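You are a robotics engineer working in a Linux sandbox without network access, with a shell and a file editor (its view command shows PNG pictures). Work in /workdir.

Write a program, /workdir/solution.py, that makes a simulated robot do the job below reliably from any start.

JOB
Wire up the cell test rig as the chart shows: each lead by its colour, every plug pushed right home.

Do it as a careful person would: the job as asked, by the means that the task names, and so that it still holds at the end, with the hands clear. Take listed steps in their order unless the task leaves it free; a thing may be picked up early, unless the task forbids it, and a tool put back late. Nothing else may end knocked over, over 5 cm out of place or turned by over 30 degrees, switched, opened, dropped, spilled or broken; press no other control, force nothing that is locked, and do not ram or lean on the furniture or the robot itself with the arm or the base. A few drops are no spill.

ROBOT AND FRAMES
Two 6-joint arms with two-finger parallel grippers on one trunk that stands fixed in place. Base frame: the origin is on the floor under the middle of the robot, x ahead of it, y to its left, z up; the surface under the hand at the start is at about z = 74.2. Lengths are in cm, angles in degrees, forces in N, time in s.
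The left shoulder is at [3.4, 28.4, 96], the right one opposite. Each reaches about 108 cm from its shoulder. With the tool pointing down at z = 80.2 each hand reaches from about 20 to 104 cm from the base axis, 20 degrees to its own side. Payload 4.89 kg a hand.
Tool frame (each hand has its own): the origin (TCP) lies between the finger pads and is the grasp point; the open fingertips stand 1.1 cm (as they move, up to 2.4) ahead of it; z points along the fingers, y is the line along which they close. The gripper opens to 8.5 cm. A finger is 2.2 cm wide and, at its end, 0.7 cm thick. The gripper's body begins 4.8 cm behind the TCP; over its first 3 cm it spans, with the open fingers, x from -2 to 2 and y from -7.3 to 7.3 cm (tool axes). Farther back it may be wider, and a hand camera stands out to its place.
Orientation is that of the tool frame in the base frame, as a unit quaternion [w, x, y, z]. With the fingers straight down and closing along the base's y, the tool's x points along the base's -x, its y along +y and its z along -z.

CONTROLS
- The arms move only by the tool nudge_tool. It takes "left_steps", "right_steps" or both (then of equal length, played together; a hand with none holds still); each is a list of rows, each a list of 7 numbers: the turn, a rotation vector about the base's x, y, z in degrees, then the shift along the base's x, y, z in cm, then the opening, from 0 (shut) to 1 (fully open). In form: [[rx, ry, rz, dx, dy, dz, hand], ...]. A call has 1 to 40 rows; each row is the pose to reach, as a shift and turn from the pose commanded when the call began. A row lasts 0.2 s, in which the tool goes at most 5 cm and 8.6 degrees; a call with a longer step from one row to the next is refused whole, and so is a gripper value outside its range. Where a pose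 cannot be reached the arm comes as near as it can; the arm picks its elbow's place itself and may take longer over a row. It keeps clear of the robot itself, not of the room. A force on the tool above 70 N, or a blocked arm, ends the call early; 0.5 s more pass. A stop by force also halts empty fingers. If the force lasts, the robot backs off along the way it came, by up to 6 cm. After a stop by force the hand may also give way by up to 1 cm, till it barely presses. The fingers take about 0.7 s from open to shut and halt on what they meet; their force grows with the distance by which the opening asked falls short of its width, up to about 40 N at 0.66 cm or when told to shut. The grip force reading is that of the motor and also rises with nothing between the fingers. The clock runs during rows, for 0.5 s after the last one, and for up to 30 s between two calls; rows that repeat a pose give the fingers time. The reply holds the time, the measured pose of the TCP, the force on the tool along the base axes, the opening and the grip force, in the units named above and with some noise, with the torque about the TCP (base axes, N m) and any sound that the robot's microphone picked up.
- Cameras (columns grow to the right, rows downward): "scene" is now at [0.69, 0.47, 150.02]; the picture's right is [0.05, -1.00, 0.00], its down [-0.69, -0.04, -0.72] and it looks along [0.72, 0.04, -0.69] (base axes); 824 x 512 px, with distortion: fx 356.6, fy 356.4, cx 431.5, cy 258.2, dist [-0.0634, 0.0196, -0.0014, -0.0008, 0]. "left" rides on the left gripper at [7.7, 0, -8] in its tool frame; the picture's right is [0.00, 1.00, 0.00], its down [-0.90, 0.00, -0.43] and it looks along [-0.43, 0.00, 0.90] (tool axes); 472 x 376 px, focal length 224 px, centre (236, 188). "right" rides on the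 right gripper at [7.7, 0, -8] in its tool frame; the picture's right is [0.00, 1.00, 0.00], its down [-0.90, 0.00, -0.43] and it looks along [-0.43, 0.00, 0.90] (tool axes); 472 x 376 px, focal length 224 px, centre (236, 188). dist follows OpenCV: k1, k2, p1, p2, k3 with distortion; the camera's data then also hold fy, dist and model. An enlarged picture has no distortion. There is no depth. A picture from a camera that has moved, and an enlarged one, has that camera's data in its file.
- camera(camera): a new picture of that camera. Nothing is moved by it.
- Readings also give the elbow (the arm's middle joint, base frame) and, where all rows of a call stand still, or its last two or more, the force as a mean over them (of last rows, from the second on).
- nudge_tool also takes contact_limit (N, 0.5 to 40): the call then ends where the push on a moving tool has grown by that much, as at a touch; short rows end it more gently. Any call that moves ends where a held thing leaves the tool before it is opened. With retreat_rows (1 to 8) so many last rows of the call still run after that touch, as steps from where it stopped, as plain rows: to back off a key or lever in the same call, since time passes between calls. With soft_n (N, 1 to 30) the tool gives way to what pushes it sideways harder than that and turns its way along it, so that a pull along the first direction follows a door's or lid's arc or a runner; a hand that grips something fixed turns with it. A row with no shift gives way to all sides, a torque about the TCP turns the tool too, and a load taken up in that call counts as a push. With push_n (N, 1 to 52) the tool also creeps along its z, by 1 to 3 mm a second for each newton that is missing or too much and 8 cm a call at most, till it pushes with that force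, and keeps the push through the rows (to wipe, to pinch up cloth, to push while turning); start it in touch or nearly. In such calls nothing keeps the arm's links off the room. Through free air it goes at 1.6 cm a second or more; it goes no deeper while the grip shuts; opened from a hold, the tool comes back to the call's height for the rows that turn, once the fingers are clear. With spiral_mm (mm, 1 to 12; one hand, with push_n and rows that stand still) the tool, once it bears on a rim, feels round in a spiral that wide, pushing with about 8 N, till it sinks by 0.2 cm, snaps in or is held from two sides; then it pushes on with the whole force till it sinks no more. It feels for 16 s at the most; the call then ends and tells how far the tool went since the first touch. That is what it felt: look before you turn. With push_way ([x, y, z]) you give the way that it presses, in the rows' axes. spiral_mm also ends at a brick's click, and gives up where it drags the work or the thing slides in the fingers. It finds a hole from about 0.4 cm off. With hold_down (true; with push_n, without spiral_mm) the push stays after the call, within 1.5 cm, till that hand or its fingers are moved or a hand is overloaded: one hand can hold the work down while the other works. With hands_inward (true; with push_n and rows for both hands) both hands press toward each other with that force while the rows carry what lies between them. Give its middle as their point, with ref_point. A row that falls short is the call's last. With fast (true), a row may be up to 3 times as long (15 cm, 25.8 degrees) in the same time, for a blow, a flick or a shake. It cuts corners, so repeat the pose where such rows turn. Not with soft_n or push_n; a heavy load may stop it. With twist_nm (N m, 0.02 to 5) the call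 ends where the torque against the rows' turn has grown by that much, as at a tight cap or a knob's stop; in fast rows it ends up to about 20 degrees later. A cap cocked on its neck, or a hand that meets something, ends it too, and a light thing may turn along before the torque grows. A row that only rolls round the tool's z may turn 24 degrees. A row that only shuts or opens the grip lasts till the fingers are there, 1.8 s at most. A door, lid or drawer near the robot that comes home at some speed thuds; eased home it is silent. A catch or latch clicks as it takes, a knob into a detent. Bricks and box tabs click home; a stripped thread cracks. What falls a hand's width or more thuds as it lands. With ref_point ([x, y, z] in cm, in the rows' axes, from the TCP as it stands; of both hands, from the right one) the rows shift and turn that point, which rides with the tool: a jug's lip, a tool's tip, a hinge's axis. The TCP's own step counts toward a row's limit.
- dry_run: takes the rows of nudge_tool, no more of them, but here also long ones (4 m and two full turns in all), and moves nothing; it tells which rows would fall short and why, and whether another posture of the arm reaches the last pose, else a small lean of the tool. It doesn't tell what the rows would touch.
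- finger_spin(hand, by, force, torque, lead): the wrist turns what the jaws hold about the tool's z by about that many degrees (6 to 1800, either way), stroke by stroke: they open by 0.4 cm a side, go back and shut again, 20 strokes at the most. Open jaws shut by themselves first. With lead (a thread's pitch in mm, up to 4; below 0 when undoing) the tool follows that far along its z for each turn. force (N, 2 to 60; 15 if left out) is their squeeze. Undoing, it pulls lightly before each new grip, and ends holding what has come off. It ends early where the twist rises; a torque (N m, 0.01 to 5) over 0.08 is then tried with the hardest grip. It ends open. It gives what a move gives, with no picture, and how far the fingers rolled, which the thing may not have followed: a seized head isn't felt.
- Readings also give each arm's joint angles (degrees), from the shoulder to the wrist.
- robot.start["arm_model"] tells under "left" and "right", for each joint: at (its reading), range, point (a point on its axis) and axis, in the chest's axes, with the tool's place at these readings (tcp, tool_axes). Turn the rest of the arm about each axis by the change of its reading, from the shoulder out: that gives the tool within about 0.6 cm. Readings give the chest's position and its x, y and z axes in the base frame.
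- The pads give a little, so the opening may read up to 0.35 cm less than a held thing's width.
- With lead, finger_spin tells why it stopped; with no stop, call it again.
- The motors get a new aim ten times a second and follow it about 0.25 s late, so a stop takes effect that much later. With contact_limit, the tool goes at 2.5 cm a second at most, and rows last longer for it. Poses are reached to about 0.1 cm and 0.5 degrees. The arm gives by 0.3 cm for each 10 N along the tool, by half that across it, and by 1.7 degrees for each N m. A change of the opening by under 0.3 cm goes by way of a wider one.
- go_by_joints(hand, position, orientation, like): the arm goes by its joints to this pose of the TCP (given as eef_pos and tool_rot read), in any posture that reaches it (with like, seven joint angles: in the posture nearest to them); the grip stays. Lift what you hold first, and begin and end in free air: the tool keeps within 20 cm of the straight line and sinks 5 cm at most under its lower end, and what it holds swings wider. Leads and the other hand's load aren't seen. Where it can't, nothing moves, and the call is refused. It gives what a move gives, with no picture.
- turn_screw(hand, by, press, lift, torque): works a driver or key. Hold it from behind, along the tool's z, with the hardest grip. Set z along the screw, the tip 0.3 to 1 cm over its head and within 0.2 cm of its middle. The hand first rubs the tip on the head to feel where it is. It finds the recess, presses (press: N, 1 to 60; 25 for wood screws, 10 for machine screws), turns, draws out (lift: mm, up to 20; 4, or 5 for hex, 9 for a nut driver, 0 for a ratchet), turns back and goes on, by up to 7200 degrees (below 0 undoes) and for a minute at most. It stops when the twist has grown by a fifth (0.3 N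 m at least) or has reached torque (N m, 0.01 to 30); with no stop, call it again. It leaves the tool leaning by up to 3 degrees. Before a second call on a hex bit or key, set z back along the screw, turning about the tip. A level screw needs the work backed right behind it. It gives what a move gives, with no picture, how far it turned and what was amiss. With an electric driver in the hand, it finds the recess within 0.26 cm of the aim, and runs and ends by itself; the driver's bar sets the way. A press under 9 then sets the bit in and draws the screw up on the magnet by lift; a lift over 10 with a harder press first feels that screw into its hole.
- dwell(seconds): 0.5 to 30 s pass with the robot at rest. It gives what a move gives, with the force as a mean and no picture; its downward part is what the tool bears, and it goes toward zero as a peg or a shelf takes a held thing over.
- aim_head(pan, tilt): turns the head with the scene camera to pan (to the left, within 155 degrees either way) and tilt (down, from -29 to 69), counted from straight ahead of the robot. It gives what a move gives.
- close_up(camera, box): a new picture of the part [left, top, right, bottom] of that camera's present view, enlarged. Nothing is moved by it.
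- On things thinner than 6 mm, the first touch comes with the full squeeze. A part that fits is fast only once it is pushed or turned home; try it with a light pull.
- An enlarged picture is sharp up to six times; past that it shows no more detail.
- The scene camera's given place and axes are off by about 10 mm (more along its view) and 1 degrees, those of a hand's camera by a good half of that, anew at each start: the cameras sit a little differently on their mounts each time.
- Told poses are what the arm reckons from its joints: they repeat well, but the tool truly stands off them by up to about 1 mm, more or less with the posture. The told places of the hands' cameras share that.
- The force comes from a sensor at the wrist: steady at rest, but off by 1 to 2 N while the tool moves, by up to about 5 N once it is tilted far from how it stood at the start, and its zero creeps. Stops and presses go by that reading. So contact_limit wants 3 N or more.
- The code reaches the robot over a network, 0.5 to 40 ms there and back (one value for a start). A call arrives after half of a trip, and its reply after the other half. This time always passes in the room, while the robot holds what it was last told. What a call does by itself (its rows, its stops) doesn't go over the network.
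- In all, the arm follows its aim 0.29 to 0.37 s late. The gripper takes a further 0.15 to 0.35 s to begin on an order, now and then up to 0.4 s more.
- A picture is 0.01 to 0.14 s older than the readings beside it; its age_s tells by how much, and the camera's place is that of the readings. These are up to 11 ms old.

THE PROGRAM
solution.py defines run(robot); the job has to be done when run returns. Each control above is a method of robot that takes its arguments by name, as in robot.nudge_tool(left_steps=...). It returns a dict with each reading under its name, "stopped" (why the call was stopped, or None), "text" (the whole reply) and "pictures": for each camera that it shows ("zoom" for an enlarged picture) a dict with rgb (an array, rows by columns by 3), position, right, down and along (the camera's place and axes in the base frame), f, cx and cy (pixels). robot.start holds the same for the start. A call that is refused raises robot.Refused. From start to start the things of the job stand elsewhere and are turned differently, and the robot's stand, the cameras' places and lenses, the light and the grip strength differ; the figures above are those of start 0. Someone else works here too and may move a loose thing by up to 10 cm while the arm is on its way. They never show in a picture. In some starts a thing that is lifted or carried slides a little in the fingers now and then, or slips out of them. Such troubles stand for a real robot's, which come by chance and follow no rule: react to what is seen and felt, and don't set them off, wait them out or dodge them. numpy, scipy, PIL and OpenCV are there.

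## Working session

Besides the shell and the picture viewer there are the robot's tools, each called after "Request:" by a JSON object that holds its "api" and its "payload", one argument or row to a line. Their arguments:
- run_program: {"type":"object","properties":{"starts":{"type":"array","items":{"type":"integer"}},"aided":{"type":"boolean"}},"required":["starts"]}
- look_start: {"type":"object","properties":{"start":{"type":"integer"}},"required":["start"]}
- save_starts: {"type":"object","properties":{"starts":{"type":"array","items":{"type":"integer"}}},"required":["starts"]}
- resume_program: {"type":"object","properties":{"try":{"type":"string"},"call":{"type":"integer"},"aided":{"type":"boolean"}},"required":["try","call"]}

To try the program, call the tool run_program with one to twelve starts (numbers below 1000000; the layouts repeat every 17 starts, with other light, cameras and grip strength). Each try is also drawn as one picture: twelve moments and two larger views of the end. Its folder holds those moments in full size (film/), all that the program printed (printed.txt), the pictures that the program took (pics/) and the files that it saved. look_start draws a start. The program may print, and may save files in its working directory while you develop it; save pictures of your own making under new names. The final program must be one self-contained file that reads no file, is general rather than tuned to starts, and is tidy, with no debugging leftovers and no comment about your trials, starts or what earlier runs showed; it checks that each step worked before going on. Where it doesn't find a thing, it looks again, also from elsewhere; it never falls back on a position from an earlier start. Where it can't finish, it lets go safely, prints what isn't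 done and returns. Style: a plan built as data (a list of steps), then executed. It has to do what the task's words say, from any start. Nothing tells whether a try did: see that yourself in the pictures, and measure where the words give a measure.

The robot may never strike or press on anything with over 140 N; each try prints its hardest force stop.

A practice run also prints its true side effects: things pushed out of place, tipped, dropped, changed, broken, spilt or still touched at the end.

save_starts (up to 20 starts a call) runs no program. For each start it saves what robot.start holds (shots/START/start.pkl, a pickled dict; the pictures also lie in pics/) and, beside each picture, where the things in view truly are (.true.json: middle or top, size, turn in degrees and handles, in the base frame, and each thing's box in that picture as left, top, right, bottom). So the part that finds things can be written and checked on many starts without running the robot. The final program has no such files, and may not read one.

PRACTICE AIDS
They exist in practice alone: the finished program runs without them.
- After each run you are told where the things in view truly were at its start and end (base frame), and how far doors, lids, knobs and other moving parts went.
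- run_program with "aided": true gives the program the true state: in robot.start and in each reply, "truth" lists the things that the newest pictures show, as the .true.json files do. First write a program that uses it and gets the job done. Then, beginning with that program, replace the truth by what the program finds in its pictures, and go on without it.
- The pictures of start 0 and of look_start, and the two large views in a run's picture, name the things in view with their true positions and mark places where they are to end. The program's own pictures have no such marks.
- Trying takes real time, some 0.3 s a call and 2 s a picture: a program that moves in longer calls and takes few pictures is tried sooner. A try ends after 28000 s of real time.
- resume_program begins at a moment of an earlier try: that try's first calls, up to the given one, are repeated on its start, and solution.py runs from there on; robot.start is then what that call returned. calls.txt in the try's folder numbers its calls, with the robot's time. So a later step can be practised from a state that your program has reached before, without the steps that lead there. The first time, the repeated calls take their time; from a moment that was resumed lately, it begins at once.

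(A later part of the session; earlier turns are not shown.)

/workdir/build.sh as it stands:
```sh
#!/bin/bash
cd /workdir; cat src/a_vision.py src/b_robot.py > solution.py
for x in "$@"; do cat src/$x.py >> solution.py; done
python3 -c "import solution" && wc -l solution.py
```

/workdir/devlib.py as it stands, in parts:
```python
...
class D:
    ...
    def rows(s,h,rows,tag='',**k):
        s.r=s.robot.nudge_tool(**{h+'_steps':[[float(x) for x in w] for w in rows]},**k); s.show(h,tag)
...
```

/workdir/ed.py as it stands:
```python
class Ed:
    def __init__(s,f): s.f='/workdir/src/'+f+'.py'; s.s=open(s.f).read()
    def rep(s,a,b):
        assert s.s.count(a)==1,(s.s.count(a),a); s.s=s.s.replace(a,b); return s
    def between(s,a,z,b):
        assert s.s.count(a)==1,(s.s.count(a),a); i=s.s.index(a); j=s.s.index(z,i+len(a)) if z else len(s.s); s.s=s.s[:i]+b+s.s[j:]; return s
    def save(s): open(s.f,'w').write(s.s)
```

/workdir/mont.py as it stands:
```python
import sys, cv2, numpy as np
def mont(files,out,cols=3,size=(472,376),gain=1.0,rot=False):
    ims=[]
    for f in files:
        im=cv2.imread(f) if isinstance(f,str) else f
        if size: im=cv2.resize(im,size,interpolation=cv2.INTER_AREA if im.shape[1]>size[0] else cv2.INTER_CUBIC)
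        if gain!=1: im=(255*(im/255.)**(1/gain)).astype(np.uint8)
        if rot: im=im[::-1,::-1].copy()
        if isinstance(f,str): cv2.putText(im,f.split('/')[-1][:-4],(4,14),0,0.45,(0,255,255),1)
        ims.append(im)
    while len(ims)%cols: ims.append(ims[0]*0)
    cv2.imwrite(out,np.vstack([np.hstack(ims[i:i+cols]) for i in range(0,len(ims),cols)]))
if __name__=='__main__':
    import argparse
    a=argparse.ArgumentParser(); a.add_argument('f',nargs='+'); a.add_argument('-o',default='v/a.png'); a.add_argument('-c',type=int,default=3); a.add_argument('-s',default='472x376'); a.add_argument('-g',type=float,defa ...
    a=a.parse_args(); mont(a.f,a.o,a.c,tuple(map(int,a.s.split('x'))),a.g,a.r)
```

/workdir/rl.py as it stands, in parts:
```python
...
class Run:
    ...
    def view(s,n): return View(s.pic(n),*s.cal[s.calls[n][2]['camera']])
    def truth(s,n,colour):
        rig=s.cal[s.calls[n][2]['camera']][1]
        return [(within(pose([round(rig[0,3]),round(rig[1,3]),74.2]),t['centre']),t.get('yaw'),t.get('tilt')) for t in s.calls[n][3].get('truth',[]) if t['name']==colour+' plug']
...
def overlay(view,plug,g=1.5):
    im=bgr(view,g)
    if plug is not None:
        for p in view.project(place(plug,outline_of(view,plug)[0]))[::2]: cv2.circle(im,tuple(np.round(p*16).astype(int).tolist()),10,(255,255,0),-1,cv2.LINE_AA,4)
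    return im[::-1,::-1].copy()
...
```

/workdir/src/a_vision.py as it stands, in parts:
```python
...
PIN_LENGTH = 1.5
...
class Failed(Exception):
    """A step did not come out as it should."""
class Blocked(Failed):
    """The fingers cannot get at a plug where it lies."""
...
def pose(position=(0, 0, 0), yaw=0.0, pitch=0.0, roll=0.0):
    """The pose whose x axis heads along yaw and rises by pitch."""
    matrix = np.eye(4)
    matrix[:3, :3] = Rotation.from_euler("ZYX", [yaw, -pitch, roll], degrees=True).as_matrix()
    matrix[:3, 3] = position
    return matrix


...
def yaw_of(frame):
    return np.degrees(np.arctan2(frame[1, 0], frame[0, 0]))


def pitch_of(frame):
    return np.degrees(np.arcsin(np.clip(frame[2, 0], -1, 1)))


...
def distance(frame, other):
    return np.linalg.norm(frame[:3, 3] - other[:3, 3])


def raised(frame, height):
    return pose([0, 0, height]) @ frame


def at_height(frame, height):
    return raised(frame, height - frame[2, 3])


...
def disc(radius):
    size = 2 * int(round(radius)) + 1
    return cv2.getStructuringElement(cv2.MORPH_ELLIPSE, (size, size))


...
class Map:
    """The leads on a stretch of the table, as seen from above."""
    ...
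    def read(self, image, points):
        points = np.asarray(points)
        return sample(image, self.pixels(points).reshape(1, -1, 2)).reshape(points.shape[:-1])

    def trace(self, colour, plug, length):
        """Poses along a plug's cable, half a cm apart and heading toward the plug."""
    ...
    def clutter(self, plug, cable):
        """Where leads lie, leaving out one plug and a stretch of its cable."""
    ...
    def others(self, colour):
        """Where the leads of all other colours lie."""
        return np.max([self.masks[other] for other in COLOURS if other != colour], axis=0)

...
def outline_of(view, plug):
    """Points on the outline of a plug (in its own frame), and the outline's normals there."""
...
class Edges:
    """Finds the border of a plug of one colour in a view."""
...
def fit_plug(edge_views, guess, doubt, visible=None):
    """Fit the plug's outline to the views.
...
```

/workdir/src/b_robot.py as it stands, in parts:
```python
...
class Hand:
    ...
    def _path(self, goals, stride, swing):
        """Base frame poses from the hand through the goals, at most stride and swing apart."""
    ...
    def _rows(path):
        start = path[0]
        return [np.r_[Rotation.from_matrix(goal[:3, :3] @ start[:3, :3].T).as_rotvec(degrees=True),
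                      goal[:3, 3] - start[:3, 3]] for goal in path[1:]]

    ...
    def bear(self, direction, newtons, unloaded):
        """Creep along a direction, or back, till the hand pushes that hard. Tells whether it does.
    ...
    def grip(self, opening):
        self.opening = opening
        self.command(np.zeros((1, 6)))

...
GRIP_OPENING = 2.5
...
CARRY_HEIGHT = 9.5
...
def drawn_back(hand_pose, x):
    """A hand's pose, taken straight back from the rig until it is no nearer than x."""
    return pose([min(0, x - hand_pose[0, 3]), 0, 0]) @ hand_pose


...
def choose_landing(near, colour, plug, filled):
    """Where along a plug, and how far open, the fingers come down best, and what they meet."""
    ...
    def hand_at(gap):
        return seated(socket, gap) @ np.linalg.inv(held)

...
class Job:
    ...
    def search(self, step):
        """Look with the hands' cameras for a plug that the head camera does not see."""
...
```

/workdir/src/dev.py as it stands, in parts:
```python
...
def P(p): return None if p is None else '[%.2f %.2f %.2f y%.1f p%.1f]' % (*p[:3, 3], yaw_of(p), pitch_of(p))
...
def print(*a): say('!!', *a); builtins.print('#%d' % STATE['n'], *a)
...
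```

View /workdir/v/a.jpg

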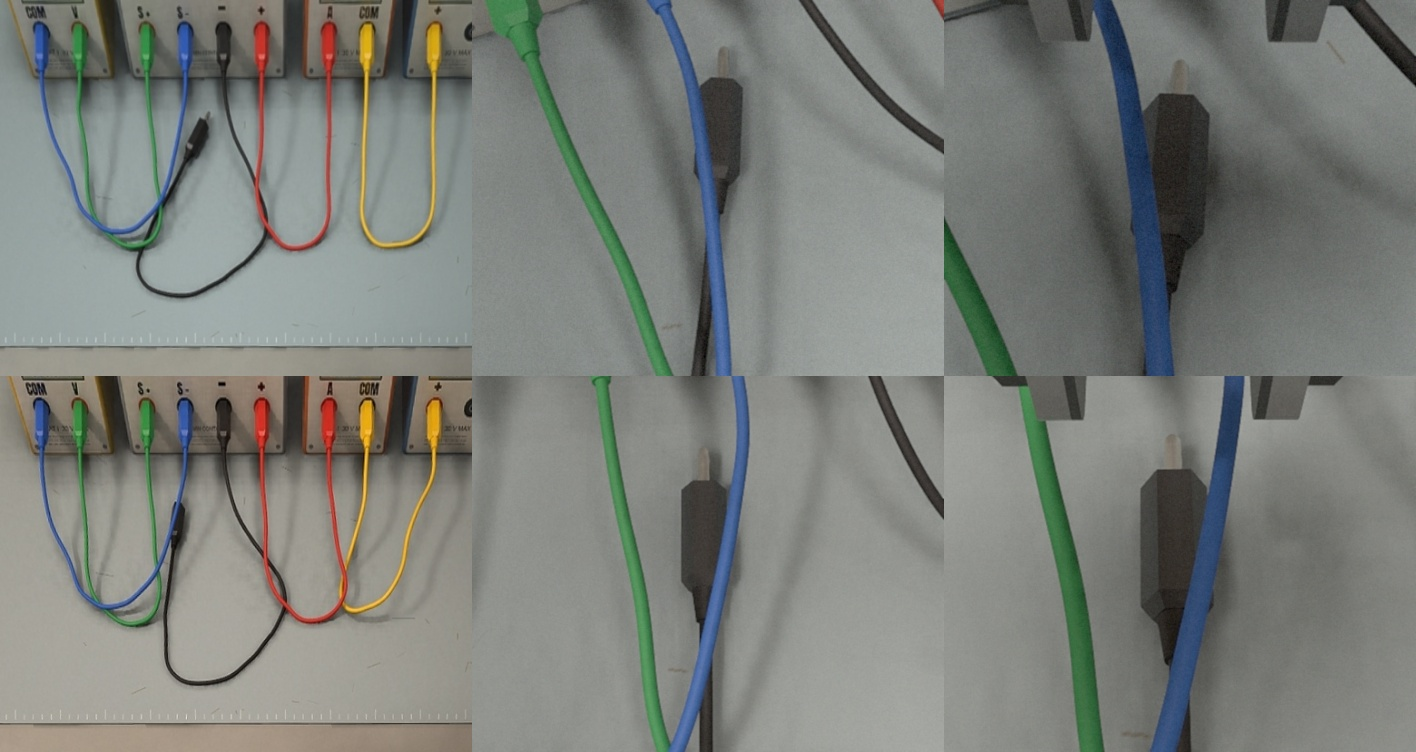

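```bash
cd /workdir && python3 - <<'E'
from ed import Ed
Ed('a_vision').rep('''    def clutter(self, plug, cable):
''','''    def clutter(self, colour, plug, cable):
''').rep('''        return np.maximum(self.masks["cable"] * elsewhere, black_plugs)
''','''        over_it = np.minimum(self.masks["cable"], self.others(colour))
        over_it = cv2.morphologyEx(over_it, cv2.MORPH_OPEN, disc(0.1 / self.step))
        return np.max([self.masks["cable"] * elsewhere, black_plugs, over_it], axis=0)
''').save()
e=Ed('b_robot')
e.rep("near.clutter(plug,","near.clutter(colour, plug,").rep("self.bench.clutter(step.plug,","self.bench.clutter(step.colour, step.plug,").rep("step.plug, 11)","step.plug, 18)")
e.rep("STIFFNESS = 32.0\n","STIFFNESS = 32.0\nSNAG_FORCE = 9\n")
e.between('''    def move(self, *goals, stride=4.5, opening=None):
''','''    def bear(''','''    def _follow(self, path, **options):
        """Tells whether the hand was stopped on this path."""
        stretches = (self._rows(path[first:first + 23]) for first in range(0, len(path) - 1, 22))
        return any(self.command(rows + rows[-1:], **options) for rows in stretches)

    def move(self, *goals, stride=4.5, opening=None):
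        """Go through the goals, in free air."""
        self.opening = self.opening if opening is None else opening
        if self._follow(self._path(goals, stride, 7)):
            raise (Failed if self.has_lost_hold else Bumped)(self.reply["stopped"])
        if distance(self.pose, goals[-1]) > 1.0:
            raise Failed(f"the {self.side} hand fell short")

    def feel(self, goal, limit, stride=0.5):
        """Go slowly toward the goal. Tells whether something pushed back with limit newtons."""
        stride = max(stride, distance(self.pose, goal) / 21)
        return self._follow(self._path([goal], stride, 7), contact_limit=limit)

    def carry(self, *goals):
        """Take what the hand holds slowly through the goals; where it snags, go back a little."""
        path = self._path(goals, 2, 7)
        if not self._follow(path, contact_limit=SNAG_FORCE):
            return
        if self.has_lost_hold:
            raise Failed("it slipped out of the fingers")
        reached = np.argmin([distance(point, self.in_base) for point in path])
        self.move(np.linalg.inv(self.camera.rig) @ path[max(reached - 6, 0)], stride=1)
        raise Blocked("a cable has snagged")

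''')
e.rep('''    def command(self, rows''','''    @property
    def has_lost_hold(self):
        return "left the tool" in (self.reply["stopped"] or "")

    def command(self, rows''')
e.rep("    hand.move(at_height(hand.pose, CARRY_HEIGHT), stride=1.5)\n","    hand.carry(at_height(hand.pose, CARRY_HEIGHT))\n")
e.rep("""    hand.move(drawn_back(hand.pose, -7), at_height(hand_at(6), CARRY_HEIGHT),
              at_height(hand_at(4), CARRY_HEIGHT), stride=2)
    if hand.feel(hand_at(PIN_LENGTH + 1.5), 9):
        raise Failed("something is in the way before the socket")
""","""    hand.carry(drawn_back(hand.pose, -7), at_height(hand_at(6), CARRY_HEIGHT),
               at_height(hand_at(4), CARRY_HEIGHT), hand_at(PIN_LENGTH + 1.5))
""")
e.rep("hand.move(drawn_back(hand.pose, -7), *lane, at_height(goal, CARRY_HEIGHT), stride=2.5)","hand.carry(drawn_back(hand.pose, -7), *lane, at_height(goal, CARRY_HEIGHT))")
e.rep("hand.move(drawn_back(hand.pose, -11 if facing_rig else -18), stride=2)","hand.feel(drawn_back(hand.pose, -11 if facing_rig else -18), SNAG_FORCE)")
e.rep('''    """Lower what the hand holds onto the table, let go and rise."""
''','''    """Lower what the hand holds onto the table and let go."""
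''').rep('''    hand.grip(GRIP_OPENING)
    hand.move(raised(hand.pose, 4), stride=1.5)
''','''    open_and_rise(hand)


def open_and_rise(hand):
    """Take the fingers out from among the cables, stepping aside if one is hooked on them."""
    hand.grip(GRIP_OPENING)
    start = hand.pose
    for aside in (1.5, -1.5, 3, -3):
        if not hand.feel(at_height(hand.pose, max(start[2, 3], CARRY_HEIGHT) + 1), 6):
            return
        hand.feel(raised(start, 0.5) @ pose([0, aside, 0]), 6)
''')
e.rep('''            elif hand.opening == 0:
                hand.grip(GRIP_OPENING)
''','''            elif hand.opening == 0:
                open_and_rise(hand)
''')
e.save()
E
cat > t9.py <<'E'
# landing choice, old log against present code
from rl import *
for d in sorted(glob.glob('/workdir/runs/'+sys.argv[1])):
    r=Run(d); L=open(d+'/trace.txt').read().split('\n'); out=[]
    for l in L:
        if ' STEP ' in l: c=l.split()[4]
        if ' landing ' in l:
            n=int(l.split()[0][1:]); old=np.array(l.split('[')[1][:-1].split(),float)
            f=max([m for m in r.log if m[1]=='fit' and m[0]==n],key=lambda m:m[3][1]); p=f[3][0]; x,y,_=p[:3,3]
            near=Map([r.view(f[2][0][0])],(x-10,x+10),(y-10,y+10))
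            new=np.array(choose_landing(near,c,pose([x,y,.6],yaw_of(p)),set()))
            if np.abs(new-old).max()>.1: out.append('#%d %s %s>%s'%(n,c,old,new))
    print(d[-11:],*out)
E
python3 t9.py '0[01][019]_*'
```

```text
Traceback (most recent call last):
  File "/workdir/t9.py", line 9, in <module>
    f=max([m for m in r.log if m[1]=='fit' and m[0]==n],key=lambda m:m[3][1]); p=f[3][0]; x,y,_=p[:3,3]
ValueError: max() iterable argument is empty
```

```bash
cd /workdir && python3 t9.py '01[01]_*'
```

```text
/010_start0
/010_start1
010_start10 #300 red [-0.45  2.5   0.03]>[-0.45  2.5   0.14]
010_start13 #119 black [-0.45  2.5   0.34]>[-4.2  1.3  0. ]
010_start14
010_start15
010_start16
/010_start2
/010_start5
/010_start6
/010_start9
/011_start1 #480 black [-0.45  2.5   0.02]>[2.8  2.   1.03]
011_start10 #478 black [-0.7   2.    0.18]>[4.5 0.2 0. ]
011_start16 #484 black [-0.45  2.5   0.07]>[-4.2   1.3   0.18]
/011_start2
```

```bash
cd /workdir && cat > src/force2.py <<'E'


# forces a bad order, so that the black plugs get buried
order0 = order_plugs
def order_plugs(*a):
    return sorted(order0(*a), key=lambda s: s.colour == 'black')
E
./build.sh dev force2
```

```text
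1454 solution.py
```

Request:
{"api": "run_program", "payload": {
  "starts": [1,10,13,14,16],
  "aided": true
}}

```text
start 1: the program ran to its end; ended at 753 s after 462 calls; force stops 0; side effects: none; picture: runs/012_start1/film.png
truly, at the start (base frame, cm): yellow lead middle [60.8, 36.0, 74.5]; yellow plug middle [72.0, 33.7, 74.8], turned -121.0 degrees; yellow plug middle [68.2, 27.2, 74.8], turned -121.0 degrees; green lead middle [65.9, 16.8, 74.6]; green plug middle [76.1, 21.8, 74.8], turned -82.0 degrees; green plug middle [77.2, 14.4, 74.8], turned -86.0 degrees; black lead middle [61.9, 6.2, 74.4]; black plug middle [77.4, 9.2, 74.8], turned -115.0 degrees; black plug middle [69.1, -7.7, 74.8], turned -116.0 degrees; red lead middle [61.9, -16.5, 74.5]; red plug middle [72.5, -12.2, 74.8], turned -88.0 degrees; red plug middle [72.8, -19.8, 74.8], turned -88.0 degrees; blue lead middle [66.3, -27.7, 74.5]; blue plug middle [77.7, -29.2, 74.8], turned -117.0 degrees; blue plug middle [74.3, -35.9, 74.8], turned -117.0 degrees
truly, at the end (base frame, cm): yellow lead middle [77.2, -18.0, 81.9]; yellow plug middle [82.6, -9.0, 78.7], turned -90.0 degrees; yellow plug middle [82.6, -16.0, 78.7], turned -90.0 degrees; green lead middle [72.1, 17.9, 76.6]; green plug middle [82.7, 21.0, 78.7], turned -90.0 degrees; green plug middle [82.7, 14.0, 78.7], turned -90.0 degrees; black lead middle [71.0, -6.5, 77.6]; black plug middle [82.6, 6.0, 78.7], turned -90.0 degrees; black plug middle [82.6, -20.0, 78.7], turned -90.0 degrees; red lead middle [74.0, 1.1, 76.9]; red plug middle [82.6, 2.0, 78.7], turned -82.0 degrees; red plug middle [82.6, -5.0, 78.7], turned -90.0 degrees; blue lead middle [72.8, 16.7, 76.7]; blue plug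 middle [82.7, 25.0, 78.7], turned -90.0 degrees; blue plug middle [82.6, 10.0, 78.6], turned -88.0 degrees
#357 plug, black lead: no hand can get at the plug
#359 draw_out, black lead: no hand can get at the cable
#361 plug, black lead: no hand can get at the plug
#390 search, black lead: a cable has snagged
#395 plug, black lead: no hand can get at the plug
#462 All ten plugs are home.

start 10: the program ran to its end; ended at 880 s after 519 calls; force stops 0; side effects: none; picture: runs/012_start10/film.png
truly, at the start (base frame, cm): yellow lead middle [75.7, 33.5, 74.5]; yellow plug middle [85.6, 39.3, 74.8], turned -79.0 degrees; yellow plug middle [87.1, 31.9, 74.8], turned -79.0 degrees; green lead middle [67.5, 12.0, 74.6]; green plug middle [78.5, 15.0, 74.8], turned -94.0 degrees; green plug middle [78.0, 7.5, 74.8], turned -94.0 degrees; black lead middle [64.3, 1.6, 74.4]; black plug middle [76.3, 11.5, 74.8], turned -87.0 degrees; black plug middle [77.4, -7.3, 74.8], turned -87.0 degrees; red lead middle [56.6, -17.7, 74.5]; red plug middle [65.8, -10.8, 74.8], turned -73.0 degrees; red plug middle [68.1, -18.2, 74.9], turned -71.0 degrees; blue lead middle [67.4, -19.0, 74.5]; blue plug middle [78.8, -17.7, 74.8], turned -103.0 degrees; blue plug middle [77.1, -25.1, 74.8], turned -103.0 degrees
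truly, at the end (base frame, cm): yellow lead middle [72.7, -12.0, 76.0]; yellow plug middle [82.6, -16.0, 78.7], turned 61.0 degrees; yellow plug middle [82.6, -9.0, 78.7], turned 90.0 degrees; green lead middle [72.2, 17.7, 76.4]; green plug middle [82.6, 21.0, 78.7], turned -90.0 degrees; green plug middle [82.7, 14.0, 78.7], turned -90.0 degrees; black lead middle [71.1, -7.7, 76.1]; black plug middle [82.6, 6.0, 78.7], turned -90.0 degrees; black plug middle [82.6, -20.0, 78.7], turned -90.0 degrees; red lead middle [72.3, -1.1, 76.2]; red plug middle [82.6, 2.0, 78.7], turned -90.0 degrees; red plug middle [82.6, -5.0, 78.7], turned -90.0 degrees; blue lead middle [73.9, 16.6, 77.1]; blue plug middle [82.6, 25.0, 78.7], turned -88.0 degrees; blue plug middle [82.6, 10.0, 78.7], turned -90.0 degrees
#201 plug, blue lead: the plug has slid too far in the fingers
#333 plug, yellow lead: the plug has slid too far in the fingers
#347 plug, yellow lead: another lead lies too close to the plug
#444 plug, black lead: the fingers are 0.71 cm apart, so they do not hold it properly
#449 plug, black lead: no hand can get at the plug
#519 All ten plugs are home.

start 13: the program ran to its end; ended at 893 s after 528 calls; force stops 0; side effects: none; picture: runs/012_start13/film.png
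truly, at the start (base frame, cm): yellow lead middle [68.6, 23.3, 74.5]; yellow plug middle [77.1, 30.9, 74.8], turned -68.0 degrees; yellow plug middle [80.0, 23.9, 74.8], turned -68.0 degrees; green lead middle [62.5, 17.6, 74.6]; green plug middle [73.9, 16.4, 74.8], turned -115.0 degrees; green plug middle [70.6, 9.5, 74.8], turned -115.0 degrees; black lead middle [55.1, -2.1, 74.4]; black plug middle [70.3, 1.8, 74.8], turned -113.0 degrees; black plug middle [63.0, -15.6, 74.8], turned -113.0 degrees; red lead middle [58.7, -19.9, 74.5]; red plug middle [69.8, -22.7, 74.8], turned -124.0 degrees; red plug middle [65.6, -29.1, 74.8], turned -124.0 degrees; blue lead middle [65.5, -44.1, 74.5]; blue plug middle [73.7, -36.1, 74.8], turned -65.0 degrees; blue plug middle [76.9, -42.9, 74.8], turned -65.0 degrees; pencil middle [93.3, -58.9, 82.9], turned -29.0 degrees
truly, at the end (base frame, cm): yellow lead middle [67.3, -22.1, 76.6]; yellow plug middle [77.6, -26.0, 78.7], turned -69.0 degrees; yellow plug middle [77.6, -19.0, 78.7], turned 90.0 degrees; green lead middle [67.1, 7.6, 76.6]; green plug middle [77.6, 11.0, 78.7], turned -90.0 degrees; green plug middle [77.6, 4.0, 78.7], turned -90.0 degrees; black lead middle [69.4, -12.6, 77.8]; black plug middle [77.6, -30.0, 78.7], turned -90.0 degrees; black plug middle [77.6, -4.0, 78.7], turned -89.0 degrees; red lead middle [67.1, -11.6, 76.7]; red plug middle [77.6, -8.0, 78.7], turned -90.0 degrees; red plug middle [77.6, -15.0, 78.7], turned -90.0 degrees; blue lead middle [68.7, 4.1, 77.7]; blue plug middle [77.6, 15.0, 78.7], turned -90.0 degrees; blue plug middle [77.6, 0.0, 78.7], turned -90.0 degrees
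#239 plug, yellow lead: socket 8 is empty
#242 plug, yellow lead: no hand can get at the plug
#416 search, black lead: another lead lies too close to the plug
#437 search, black lead: another lead lies too close to the plug
#468 search, black lead: a cable has snagged
#528 All ten plugs are home.

start 14: the program ran to its end; ended at 777 s after 456 calls; force stops 0; side effects: none; picture: runs/012_start14/film.png
truly, at the start (base frame, cm): yellow lead middle [77.0, 29.2, 74.5]; yellow plug middle [86.4, 36.3, 74.8], turned -72.0 degrees; yellow plug middle [88.2, 28.8, 74.8], turned -72.0 degrees; green lead middle [69.7, 22.3, 74.6]; green plug middle [81.0, 19.9, 74.8], turned -120.0 degrees; green plug middle [76.8, 13.6, 74.8], turned -122.0 degrees; black lead middle [66.4, -3.9, 74.4]; black plug middle [79.4, 5.0, 74.8], turned -93.0 degrees; black plug middle [78.6, -13.8, 74.8], turned -93.0 degrees; red lead middle [70.1, -22.3, 74.5]; red plug middle [80.9, -18.6, 74.8], turned -91.0 degrees; red plug middle [80.8, -26.2, 74.8], turned -91.0 degrees; blue lead middle [73.8, -38.7, 74.5]; blue plug middle [84.7, -35.0, 74.8], turned -91.0 degrees; blue plug middle [84.6, -42.7, 74.8], turned -91.0 degrees
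truly, at the end (base frame, cm): yellow lead middle [77.4, -16.7, 76.5]; yellow plug middle [87.6, -21.0, 78.7], turned 87.0 degrees; yellow plug middle [87.6, -14.0, 78.7], turned 90.0 degrees; green lead middle [77.1, 12.5, 76.6]; green plug middle [87.7, 16.0, 78.7], turned -90.0 degrees; green plug middle [87.6, 9.0, 78.7], turned -90.0 degrees; black lead middle [76.0, -11.6, 76.5]; black plug middle [87.4, 1.0, 78.7], turned -91.0 degrees; black plug middle [87.6, -25.0, 78.7], turned -90.0 degrees; red lead middle [79.4, -2.8, 77.1]; red plug middle [87.6, -3.0, 78.7], turned -90.0 degrees; red plug middle [87.6, -10.0, 78.7], turned -90.0 degrees; blue lead middle [84.9, 8.0, 79.0]; blue plug middle [87.6, 20.0, 78.7], turned -89.0 degrees; blue plug middle [87.6, 4.9, 78.7], turned -89.0 degrees
#308 plug, blue lead: the plug has slid too far in the fingers
#431 plug, black lead: the plug in socket 5 does not go home
#456 All ten plugs are home.

start 16: the program ran to its end; ended at 681 s after 415 calls; force stops 0; side effects: none; picture: runs/012_start16/film.png
truly, at the start (base frame, cm): yellow lead middle [66.3, 28.2, 74.5]; yellow plug middle [73.7, 37.1, 74.8], turned -59.0 degrees; yellow plug middle [77.5, 30.5, 74.8], turned -59.0 degrees; green lead middle [62.8, 17.4, 74.5]; green plug middle [74.1, 19.5, 74.8], turned -99.0 degrees; green plug middle [72.9, 12.0, 74.8], turned -99.0 degrees; black lead middle [55.4, -6.8, 74.4]; black plug middle [65.5, 5.3, 74.8], turned -73.0 degrees; black plug middle [69.9, -13.1, 74.8], turned -80.0 degrees; red lead middle [62.4, -20.0, 74.5]; red plug middle [73.4, -16.8, 74.8], turned -90.0 degrees; red plug middle [73.0, -24.4, 74.8], turned -94.0 degrees; blue lead middle [66.9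, -37.0, 74.5]; blue plug middle [78.1, -34.5, 74.8], turned -97.0 degrees; blue plug middle [77.1, -42.1, 74.8], turned -97.0 degrees
truly, at the end (base frame, cm): yellow lead middle [68.3, -16.1, 77.8]; yellow plug middle [77.6, -21.0, 78.7], turned 80.0 degrees; yellow plug middle [77.6, -14.0, 78.7], turned 91.0 degrees; green lead middle [67.1, 12.6, 76.6]; green plug middle [77.6, 16.0, 78.7], turned -90.0 degrees; green plug middle [77.6, 9.0, 78.7], turned -90.0 degrees; black lead middle [66.5, -10.3, 76.1]; black plug middle [77.6, 1.0, 78.7], turned -90.0 degrees; black plug middle [77.6, -25.0, 78.7], turned -90.0 degrees; red lead middle [68.6, -4.1, 77.2]; red plug middle [77.6, -3.0, 78.7], turned 90.0 degrees; red plug middle [77.6, -10.0, 78.7], turned -90.0 degrees; blue lead middle [67.6, 11.7, 77.1]; blue plug middle [77.6, 5.0, 78.7], turned 90.0 degrees; blue plug middle [77.6, 20.0, 78.7], turned 89.0 degrees
#415 All ten plugs are home.
```

```bash
cd /workdir; cat > tr.sh <<'E'
#!/bin/bash
# tr.sh RUN FROM TO
awk -v a=$2 -v b=$3 '{n=substr($1,2)+0} n>=a&&n<=b' /workdir/runs/$1/trace.txt | sed "s/'hardest[^']*',*//; s/'stops so[^']*',*//; s/{'contact_limit': \([0-9]*\)}/cl\1/; s/ {} / /; s/'stopped in row[^']*'/STOP/; s/ t[0-9]* */ /; s/ yaw .* tilt.*//" | cut -c1-${4:-140}
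E
chmod +x tr.sh; ./tr.sh 012_start14 385 456 | grep -v 'table fit' | grep -v 'gap [bgry][lre][ued l]' ; ./tr.sh 012_start13 222 242 | grep -v 'table fit'
```

```text
#386 l cl15 [79.14, 4.76, 76.95] F [0.1, -0.3, -0.2] w 1.95 
#387 l cl15 [79.12, 4.68, 76.86] F [0.1, 0.5, 0.0] w 1.95 
#388 l [79.12, 4.67, 76.88] F [0.8, -0.2, 1.4] w 1.45 
#389 l cl9 [79.04, 4.67, 83.7] F [0.9, 0.7, -0.9] w 1.45 
#390 l cl9 [83.5, 1.04, 80.76] F [0.3, 0.2, 0.5] w 1.45 
#391 held [0.51 0.05 -2.19 y-0.2 p-11.7] -> [0.54 -0.01 -2.17 y0.4 p-13.4] [0.91] err [-0.08 -0.05  0.04]
#393 l cl7 [85.84, 0.93, 80.72] F [-6.8, 0.8, 1.2] w 1.45 
#394 l [86.12, 0.92, 80.75] F [-15.5, 2.6, 2.0] w 1.45 
#395 l [86.18, 0.93, 80.77] F [-21.2, 3.6, 3.9] w 1.45 
#396 l [86.16, 0.94, 80.73] F [-7.4, 1.1, 0.0] w 1.45 
#397 l [86.14, 0.93, 80.75] F [1.0, -0.6, 0.1] w 2.48 
#400 gap black 4 0.32 [0.71, 0.65, 0.71, 0.66, 0.71, 0.66] err [-0.04 -0.08  0.02]
#402 l cl5 [85.84, 0.91, 80.68] F [0.1, 0.6, 0.6] w 2.48 
#403 l [85.81, 0.95, 80.72] F [-1.3, 1.9, 1.7] w 1.27 
#404 l [85.85, 0.9, 80.73] F [-15.0, 5.2, 4.9] w 1.27 
#405 l [85.94, 0.91, 80.72] F [-20.3, 4.9, 4.5] w 1.27 
#406 l [85.93, 0.92, 80.69] F [-9.2, 3.0, 2.4] w 1.27 
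#407 l [85.92, 0.92, 80.69] F [-5.7, 2.4, 1.7] w 1.27 
#408 l [85.93, 0.91, 80.7] F [0.5, -0.8, 0.1] w 2.52 
#411 gap black 4 0.32 [0.55, 0.65, 0.66, 0.67, 0.65, 0.65] err [-0.14 -0.08  0.02]
#413 l cl5 [85.92, 0.91, 80.76] F [0.6, 0.0, 0.5] w 2.55 
#414 l [85.89, 0.96, 80.72] F [-0.9, 2.4, 0.2] w 1.27 
#415 l [85.92, 0.93, 80.76] F [-15.2, 3.9, 2.4] w 1.27 
#416 l [85.99, 0.92, 80.78] F [-21.5, 5.4, 3.7] w 1.27 
#417 l [85.97, 0.93, 80.75] F [-9.3, 2.6, 1.2] w 1.27 
#418 l [85.96, 0.93, 80.74] F [-5.7, 1.9, 0.9] w 1.27 
#419 l [85.92, 0.92, 80.77] F [0.9, -0.8, 0.0] w 2.52 
#422 gap black 4 0.3 [0.55, 0.64, 0.64, 0.66, 0.63, 0.65] err [-0.12 -0.08  0.02]
#424 l cl5 [85.92, 0.87, 80.76] F [0.6, 0.0, 0.6] w 2.52 
#425 l [85.89, 0.95, 80.74] F [-0.5, 2.5, 0.0] w 1.27 
#426 l [85.92, 0.91, 80.77] F [-15.4, 5.9, 3.3] w 1.27 
#427 l [86.0, 0.9, 80.79] F [-20.8, 5.2, 4.2] w 1.27 
#428 l [85.98, 0.91, 80.75] F [-10.4, 3.5, 3.6] w 1.27 
#429 l [85.98, 0.91, 80.75] F [-6.6, 2.8, 1.6] w 1.27 
#430 l [86.05, 0.9, 80.76] F [0.6, 0.0, 0.0] w 2.52 
#431 !! plug, black lead: the plug in socket 5 does not go home
#434 survey 
#434 PLAN 
#444 gap black 4 0.12 [0.52, 0.64, 0.62, 0.62, 0.64, 0.63] err [ 0.06 -0.08  0.02]
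#455 gap black 9 0.05 [1.0] err [ 0.07 -0.11  0.09]
#455 PLAN 
#456 !! All ten plugs are home.
#456 cpu 47
#223 r cl15 [58.67, 2.14, 77.3] F [-0.5, 0.6, 0.0] w 2.05 
#224 r cl15 [58.66, 2.05, 77.19] F [-0.4, 0.7, 0.6] w 2.05 
#225 r [58.66, 2.05, 77.2] F [-0.7, -0.1, 1.0] w 1.41 
#226 r cl9 [58.6, 2.07, 83.83] F [0.0, 0.9, -0.7] w 1.41 
#227 r cl9 [73.52, -18.37, 80.3] F [-1.7, 0.9, 0.3] w 1.34 
#228 held [0.66 0.03 -1.73 y-0.1 p-12.0] -> [1.03 0.06 -1.96 y-1.2 p-25.2] [0.72, 0.75, 0.67, 0.47, 0.71, 0.77, 0.45, 0.24, 0.69, 0.7, 0.77,
#230 r cl7 [74.63, -19.04, 80.22] F [-1.8, 0.8, -0.4] w 1.34 [STOP]
#231 r {'push_n': 14, 'spiral_mm': 5} [74.87, -18.56, 80.5] F [-6.9, 1.9, -1.8] w 1.28 ['the right tool went since the first touch: [0.2, 0.
#232 r [74.97, -18.57, 80.38] F [-20.4, 1.4, -3.1] w 1.28 
#233 r [74.98, -18.56, 80.38] F [-21.3, 1.4, -3.2] w 1.28 
#234 r [74.97, -18.56, 80.4] F [-12.1, 2.2, -4.3] w 1.28 
#235 r [74.94, -18.59, 80.46] F [-6.9, 2.2, -2.6] w 1.25 
#236 r [74.93, -18.59, 80.48] F [-0.6, 1.1, -0.3] w 2.53 
#239 gap yellow 7 None [0.0, 0.0, 0.0, 0.01, 0.02, 0.0] err [1.3  1.15 4.07]
#239 !! plug, yellow lead: socket 8 is empty
#242 survey blu[-5,-28,24, -2,-35,24] yel[-3,-12,-21] bla[-9,10,-12, -16,-7,-24]
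#242 PLAN p:yel7 b:blu p:blu0 p:blu3 p:bla9 p:bla4
#242 STEP plug yellow 7 [-3.00 -12.00 0.60 y-21.0 p-0.0]
#242 !! plug, yellow lead: no hand can get at the plug
```

```bash
cd /workdir && cat >> rl.py <<'E'
def bestfit(r,n): return max([m for m in r.log if m[1]=='fit' and m[0]==n],key=lambda m:m[3][1])[3][0]
def mapat(r,n0): return cv2.imread([f for f in sorted(glob.glob(r.d+'/map*')) if int(f.split('_')[-1][:-4])<=n0][-1])
E
python3 - <<'E'
from rl import *
r=Run('012_start14'); ims=[mapat(r,434)[60:460,280:800]]+[overlay(r.view(n),bestfit(r,n)) for n in (400,444)]
r=Run('012_start13'); ims+=[overlay(r.view(n),bestfit(r,n)) for n in (228,)]
r=Run('012_start10'); ims+=[mapat(r,200)[60:460,280:800]]+[overlay(r.view(n),bestfit(r,n)) for n in (201,)]
mont(ims,'v/a.jpg')
E
```

```text
(no output)
```

View /workdir/v/a.jpg

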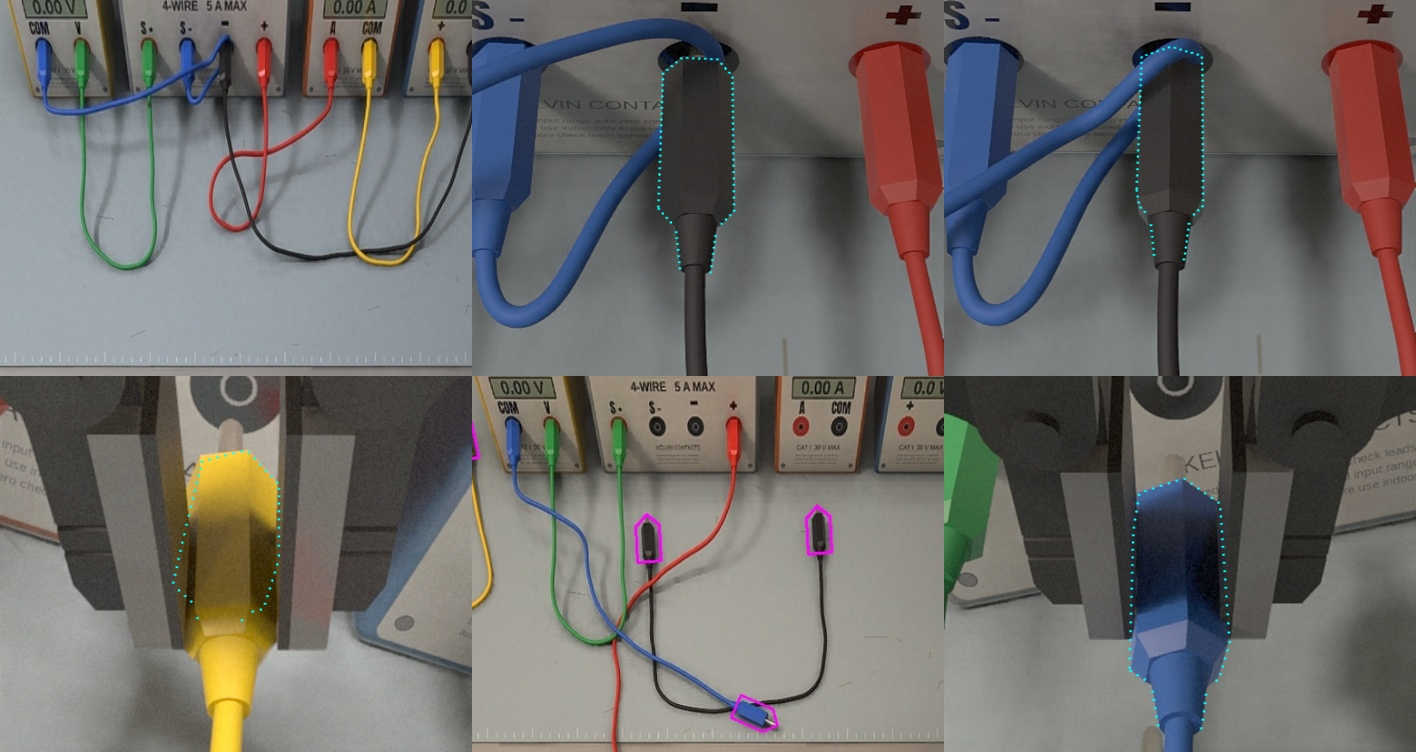

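```bash
cd /workdir && grep -h ' gap ' runs/0{09,10,11,12}_*/trace.txt | awk '{print $6}' | sort -n | uniq -c | tr -s ' \n' ' '; echo; grep '^#228' runs/012_start13/trace.txt | cut -c1-400; grep -h 'table fit' <(./tr.sh 012_start13 215 221); ./tr.sh 012_start13 218 222 | grep -v fit; python3 - <<'E'
from rl import *
r=Run('012_start13'); v=r.view(228); print(r.truth(228,'yellow'))
for m in [m for m in r.log if m[1]=='fit' and m[0]==228][:14]:
    p,s=m[3]; print(p[:3,3],round(pitch_of(p)),round(s,2),len(outline_of(v,p)[0]))
import re
S=[]
for f in glob.glob('runs/01[012]_*/trace.txt'):
    for l in open(f):
        if ' held [' in l: s=eval(re.search(r'\] (\[[\d., ]*\])',l).group(1)); S.append((max(s),len(s),f[5:16],l.split()[0]))
print(len(S),sorted(S)[:6],sorted(S,key=lambda s:-s[1])[:8])
E
```

```text
 1 -0.19 1 -0.14 2 -0.13 1 -0.09 2 -0.08 2 -0.07 1 -0.06 3 -0.05 6 -0.04 12 -0.03 24 -0.02 39 -0.01 27 -0.0 23 0.0 16 None 52 0.01 63 0.02 65 0.03 53 0.04 38 0.05 26 0.06 16 0.07 4 0.08 12 0.09 7 0.1 6 0.11 3 0.12 1 0.3 2 0.32 
#228 t370   held [0.66 0.03 -1.73 y-0.1 p-12.0] -> [1.03 0.06 -1.96 y-1.2 p-25.2] [0.72, 0.75, 0.67, 0.47, 0.71, 0.77, 0.45, 0.24, 0.69, 0.7, 0.77, 0.77, 0.53, 0.51, 0.76, 0.77, 0.46, 0.47, 0.73, 0.75, 0.71, 0.4, 0.81] err [0.28 0.16 0.36] yaw 174 tilt 98
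#218 table fit [-20.50 10.95 1.24 y102.2 p-1.5] 0.8 err [-0.   -0.17  0.5 ]
#218 table fit [-20.50 10.95 1.24 y102.2 p-1.3] 0.79 err [ 0.   -0.17  0.51]
#218 table fit [-20.51 10.91 1.25 y102.6 p0.5] 0.74 err [-0.02 -0.21  0.52]
#218 table fit [-20.50 10.98 1.28 y102.8 p-6.5] 0.76 err [-0.   -0.14  0.53]
#218 table fit [-20.50 10.97 1.21 y102.3 p-2.1] 0.79 err [-0.01 -0.15  0.48]
#218 table fit [-20.49 10.92 1.28 y102.3 p-1.6] 0.78 err [ 0.01 -0.2   0.55]
#218 landing [-1.4  2.   0. ]
#221 r cl6 [58.76, 1.22, 77.2] F [-0.2, 1.2, 0.6] w 2.05 
[(array([ -1.4, -18. ,   4.5]), -53.0, 91), (array([ -4.2, -11.1,   4.1]), 90.0, 98)]
[ -4.67 -11.     4.35] 2 0.72 132
[ -4.76 -10.99   4.41] 1 0.75 131
[ -4.05 -11.02   4.16] -4 0.67 119
[ -4.66 -11.01   4.57] 5 0.47 136
[ -4.74 -10.99   4.4 ] 1 0.71 132
[ -4.8  -10.98   4.43] 0 0.77 131
[ -3.92 -10.97   4.49] 9 0.45 141
[ -4.01 -10.98   4.55] 9 0.24 141
[ -4.8  -10.97   4.45] 0 0.69 130
[ -4.9  -10.97   4.5 ] -1 0.7 129
[ -4.49 -11.02   4.21] 5 0.77 138
[ -4.53 -11.03   4.24] 4 0.77 136
[ -4.35 -11.     4.42] 15 0.53 151
[ -4.39 -11.01   4.52] 17 0.51 154
203 [(0.71, 15, '012_start10', '#333'), (0.81, 1, '012_start16', '#287'), (0.81, 23, '012_start13', '#228'), (0.84, 1, '010_start10', '#252'), (0.84, 1, '011_start10', '#264'), (0.85, 1, '010_start6/', '#256')] [(0.81, 23, '012_start13', '#228'), (0.71, 15, '012_start10', '#333'), (0.96, 9, '010_start10', '#201'), (0.98, 5, '012_start10', '#201'), (1.0, 5, '012_start14', '#308'), (1.0, 2, '012_start14', '#93'), (1.0, 2, '010_start0/', '#157'), (0.98, 1, '012_start10', '#64')]
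```

```bash
cd /workdir && python3 - <<'E'
from rl import *
import re
r=Run('012_start13'); v=r.view(228); ims=[]
E=Edges(v,'yellow',np.array([-4.2,-11,4.2]))
for pitch in (8,-8):
    for roll in (-20,20):
        g=pose([-4.35,-11.05,4.1],0,pitch,roll)
        p,s=fit_plug([E],g,np.array([.4,.05,.2,1.5,6,8]),lambda P:np.abs(P[:,1])<1.34/2-.1); print(pitch,roll,p[:3,3],round(yaw_of(p)),round(pitch_of(p)),round(s,2)); ims.append(overlay(v,p))
f=[m for m in r.log if m[1]=='fit' and m[0]==218][0]
ims+=[overlay(r.view(n),f[3][0]) for n in f[2][0]]; print([r.truth(n,'yellow') for n in f[2][0]])
mont(ims,'v/a.jpg')
Z={}
for f in glob.glob('runs/01[012]_*/trace.txt'):
    for l in open(f):
        m=re.search(r'table fit \[(\S+) (\S+) (\S+) y(\S+) p\S+\] (\S+) err \[(.*)\]',l)
        if m:
            k=(f[5:16],l.split()[0]); e=(float(m[5]),float(m[3]),float(m[4]),*map(float,m[6].split()))
            Z[k]=max(Z.get(k,e),e)
A=np.array(list(Z.values())); print(len(A),A[:,3:].mean(0),A[:,3:].std(0))
for k,e in sorted(Z.items(),key=lambda x:-abs(x[1][5]))[:8]: print(k,e)
print('high'); 
for k,e in sorted(Z.items(),key=lambda x:-abs(x[1][1]))[:6]: print(k,e)
E
```

```text
8 -20 [ -4.46 -11.04   4.18] 3 5 0.92
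8 20 [ -4.37 -11.06   4.12] 3 5 0.68
-8 -20 [ -4.59 -11.01   4.28] 2 3 0.89
-8 20 [ -4.49 -11.04   4.21] 2 3 0.77
[[(array([ -1.4, -18. ,   4.5]), -44.0, 91), (array([-20.6,  11.3,   0.9]), -167.0, 98)], [(array([ -1.4, -18. ,   4.5]), -44.0, 91), (array([-20.6,  11.3,   0.9]), -167.0, 98)]]
259 [0.01 0.02 0.03] [0.06 0.08 0.13]
('011_start1/', '#526') (0.54, -0.02, -67.8, 0.15, -0.73, -1.03)
('012_start13', '#218') (0.8, 1.24, 102.2, -0.0, -0.17, 0.5)
('010_start9/', '#147') (0.96, 0.81, -57.6, -0.02, 0.13, 0.41)
('011_start10', '#337') (0.73, 0.81, -120.2, 0.08, 0.18, 0.37)
('012_start13', '#373') (0.73, 0.77, -29.3, -0.18, 0.14, 0.34)
('012_start13', '#295') (0.9, 0.75, 25.2, -0.15, 0.08, 0.32)
('011_start2/', '#461') (0.88, 0.72, -59.5, -0.01, 0.05, 0.28)
('010_start6/', '#228') (0.93, 0.36, 16.0, 0.1, 0.09, -0.27)
high
('012_start14', '#322') (0.68, 1.83, -31.3, -0.12, 0.01, 0.07)
('012_start13', '#218') (0.8, 1.24, 102.2, -0.0, -0.17, 0.5)
('011_start16', '#208') (0.95, 0.91, -63.7, -0.03, 0.06, 0.22)
('012_start16', '#200') (0.82, 0.91, -22.6, -0.07, -0.01, 0.2)
('011_start16', '#286') (0.91, 0.9, -30.5, -0.08, 0.09, 0.22)
('010_start10', '#244') (0.8, 0.88, 82.0, -0.07, -0.07, -0.12)
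```

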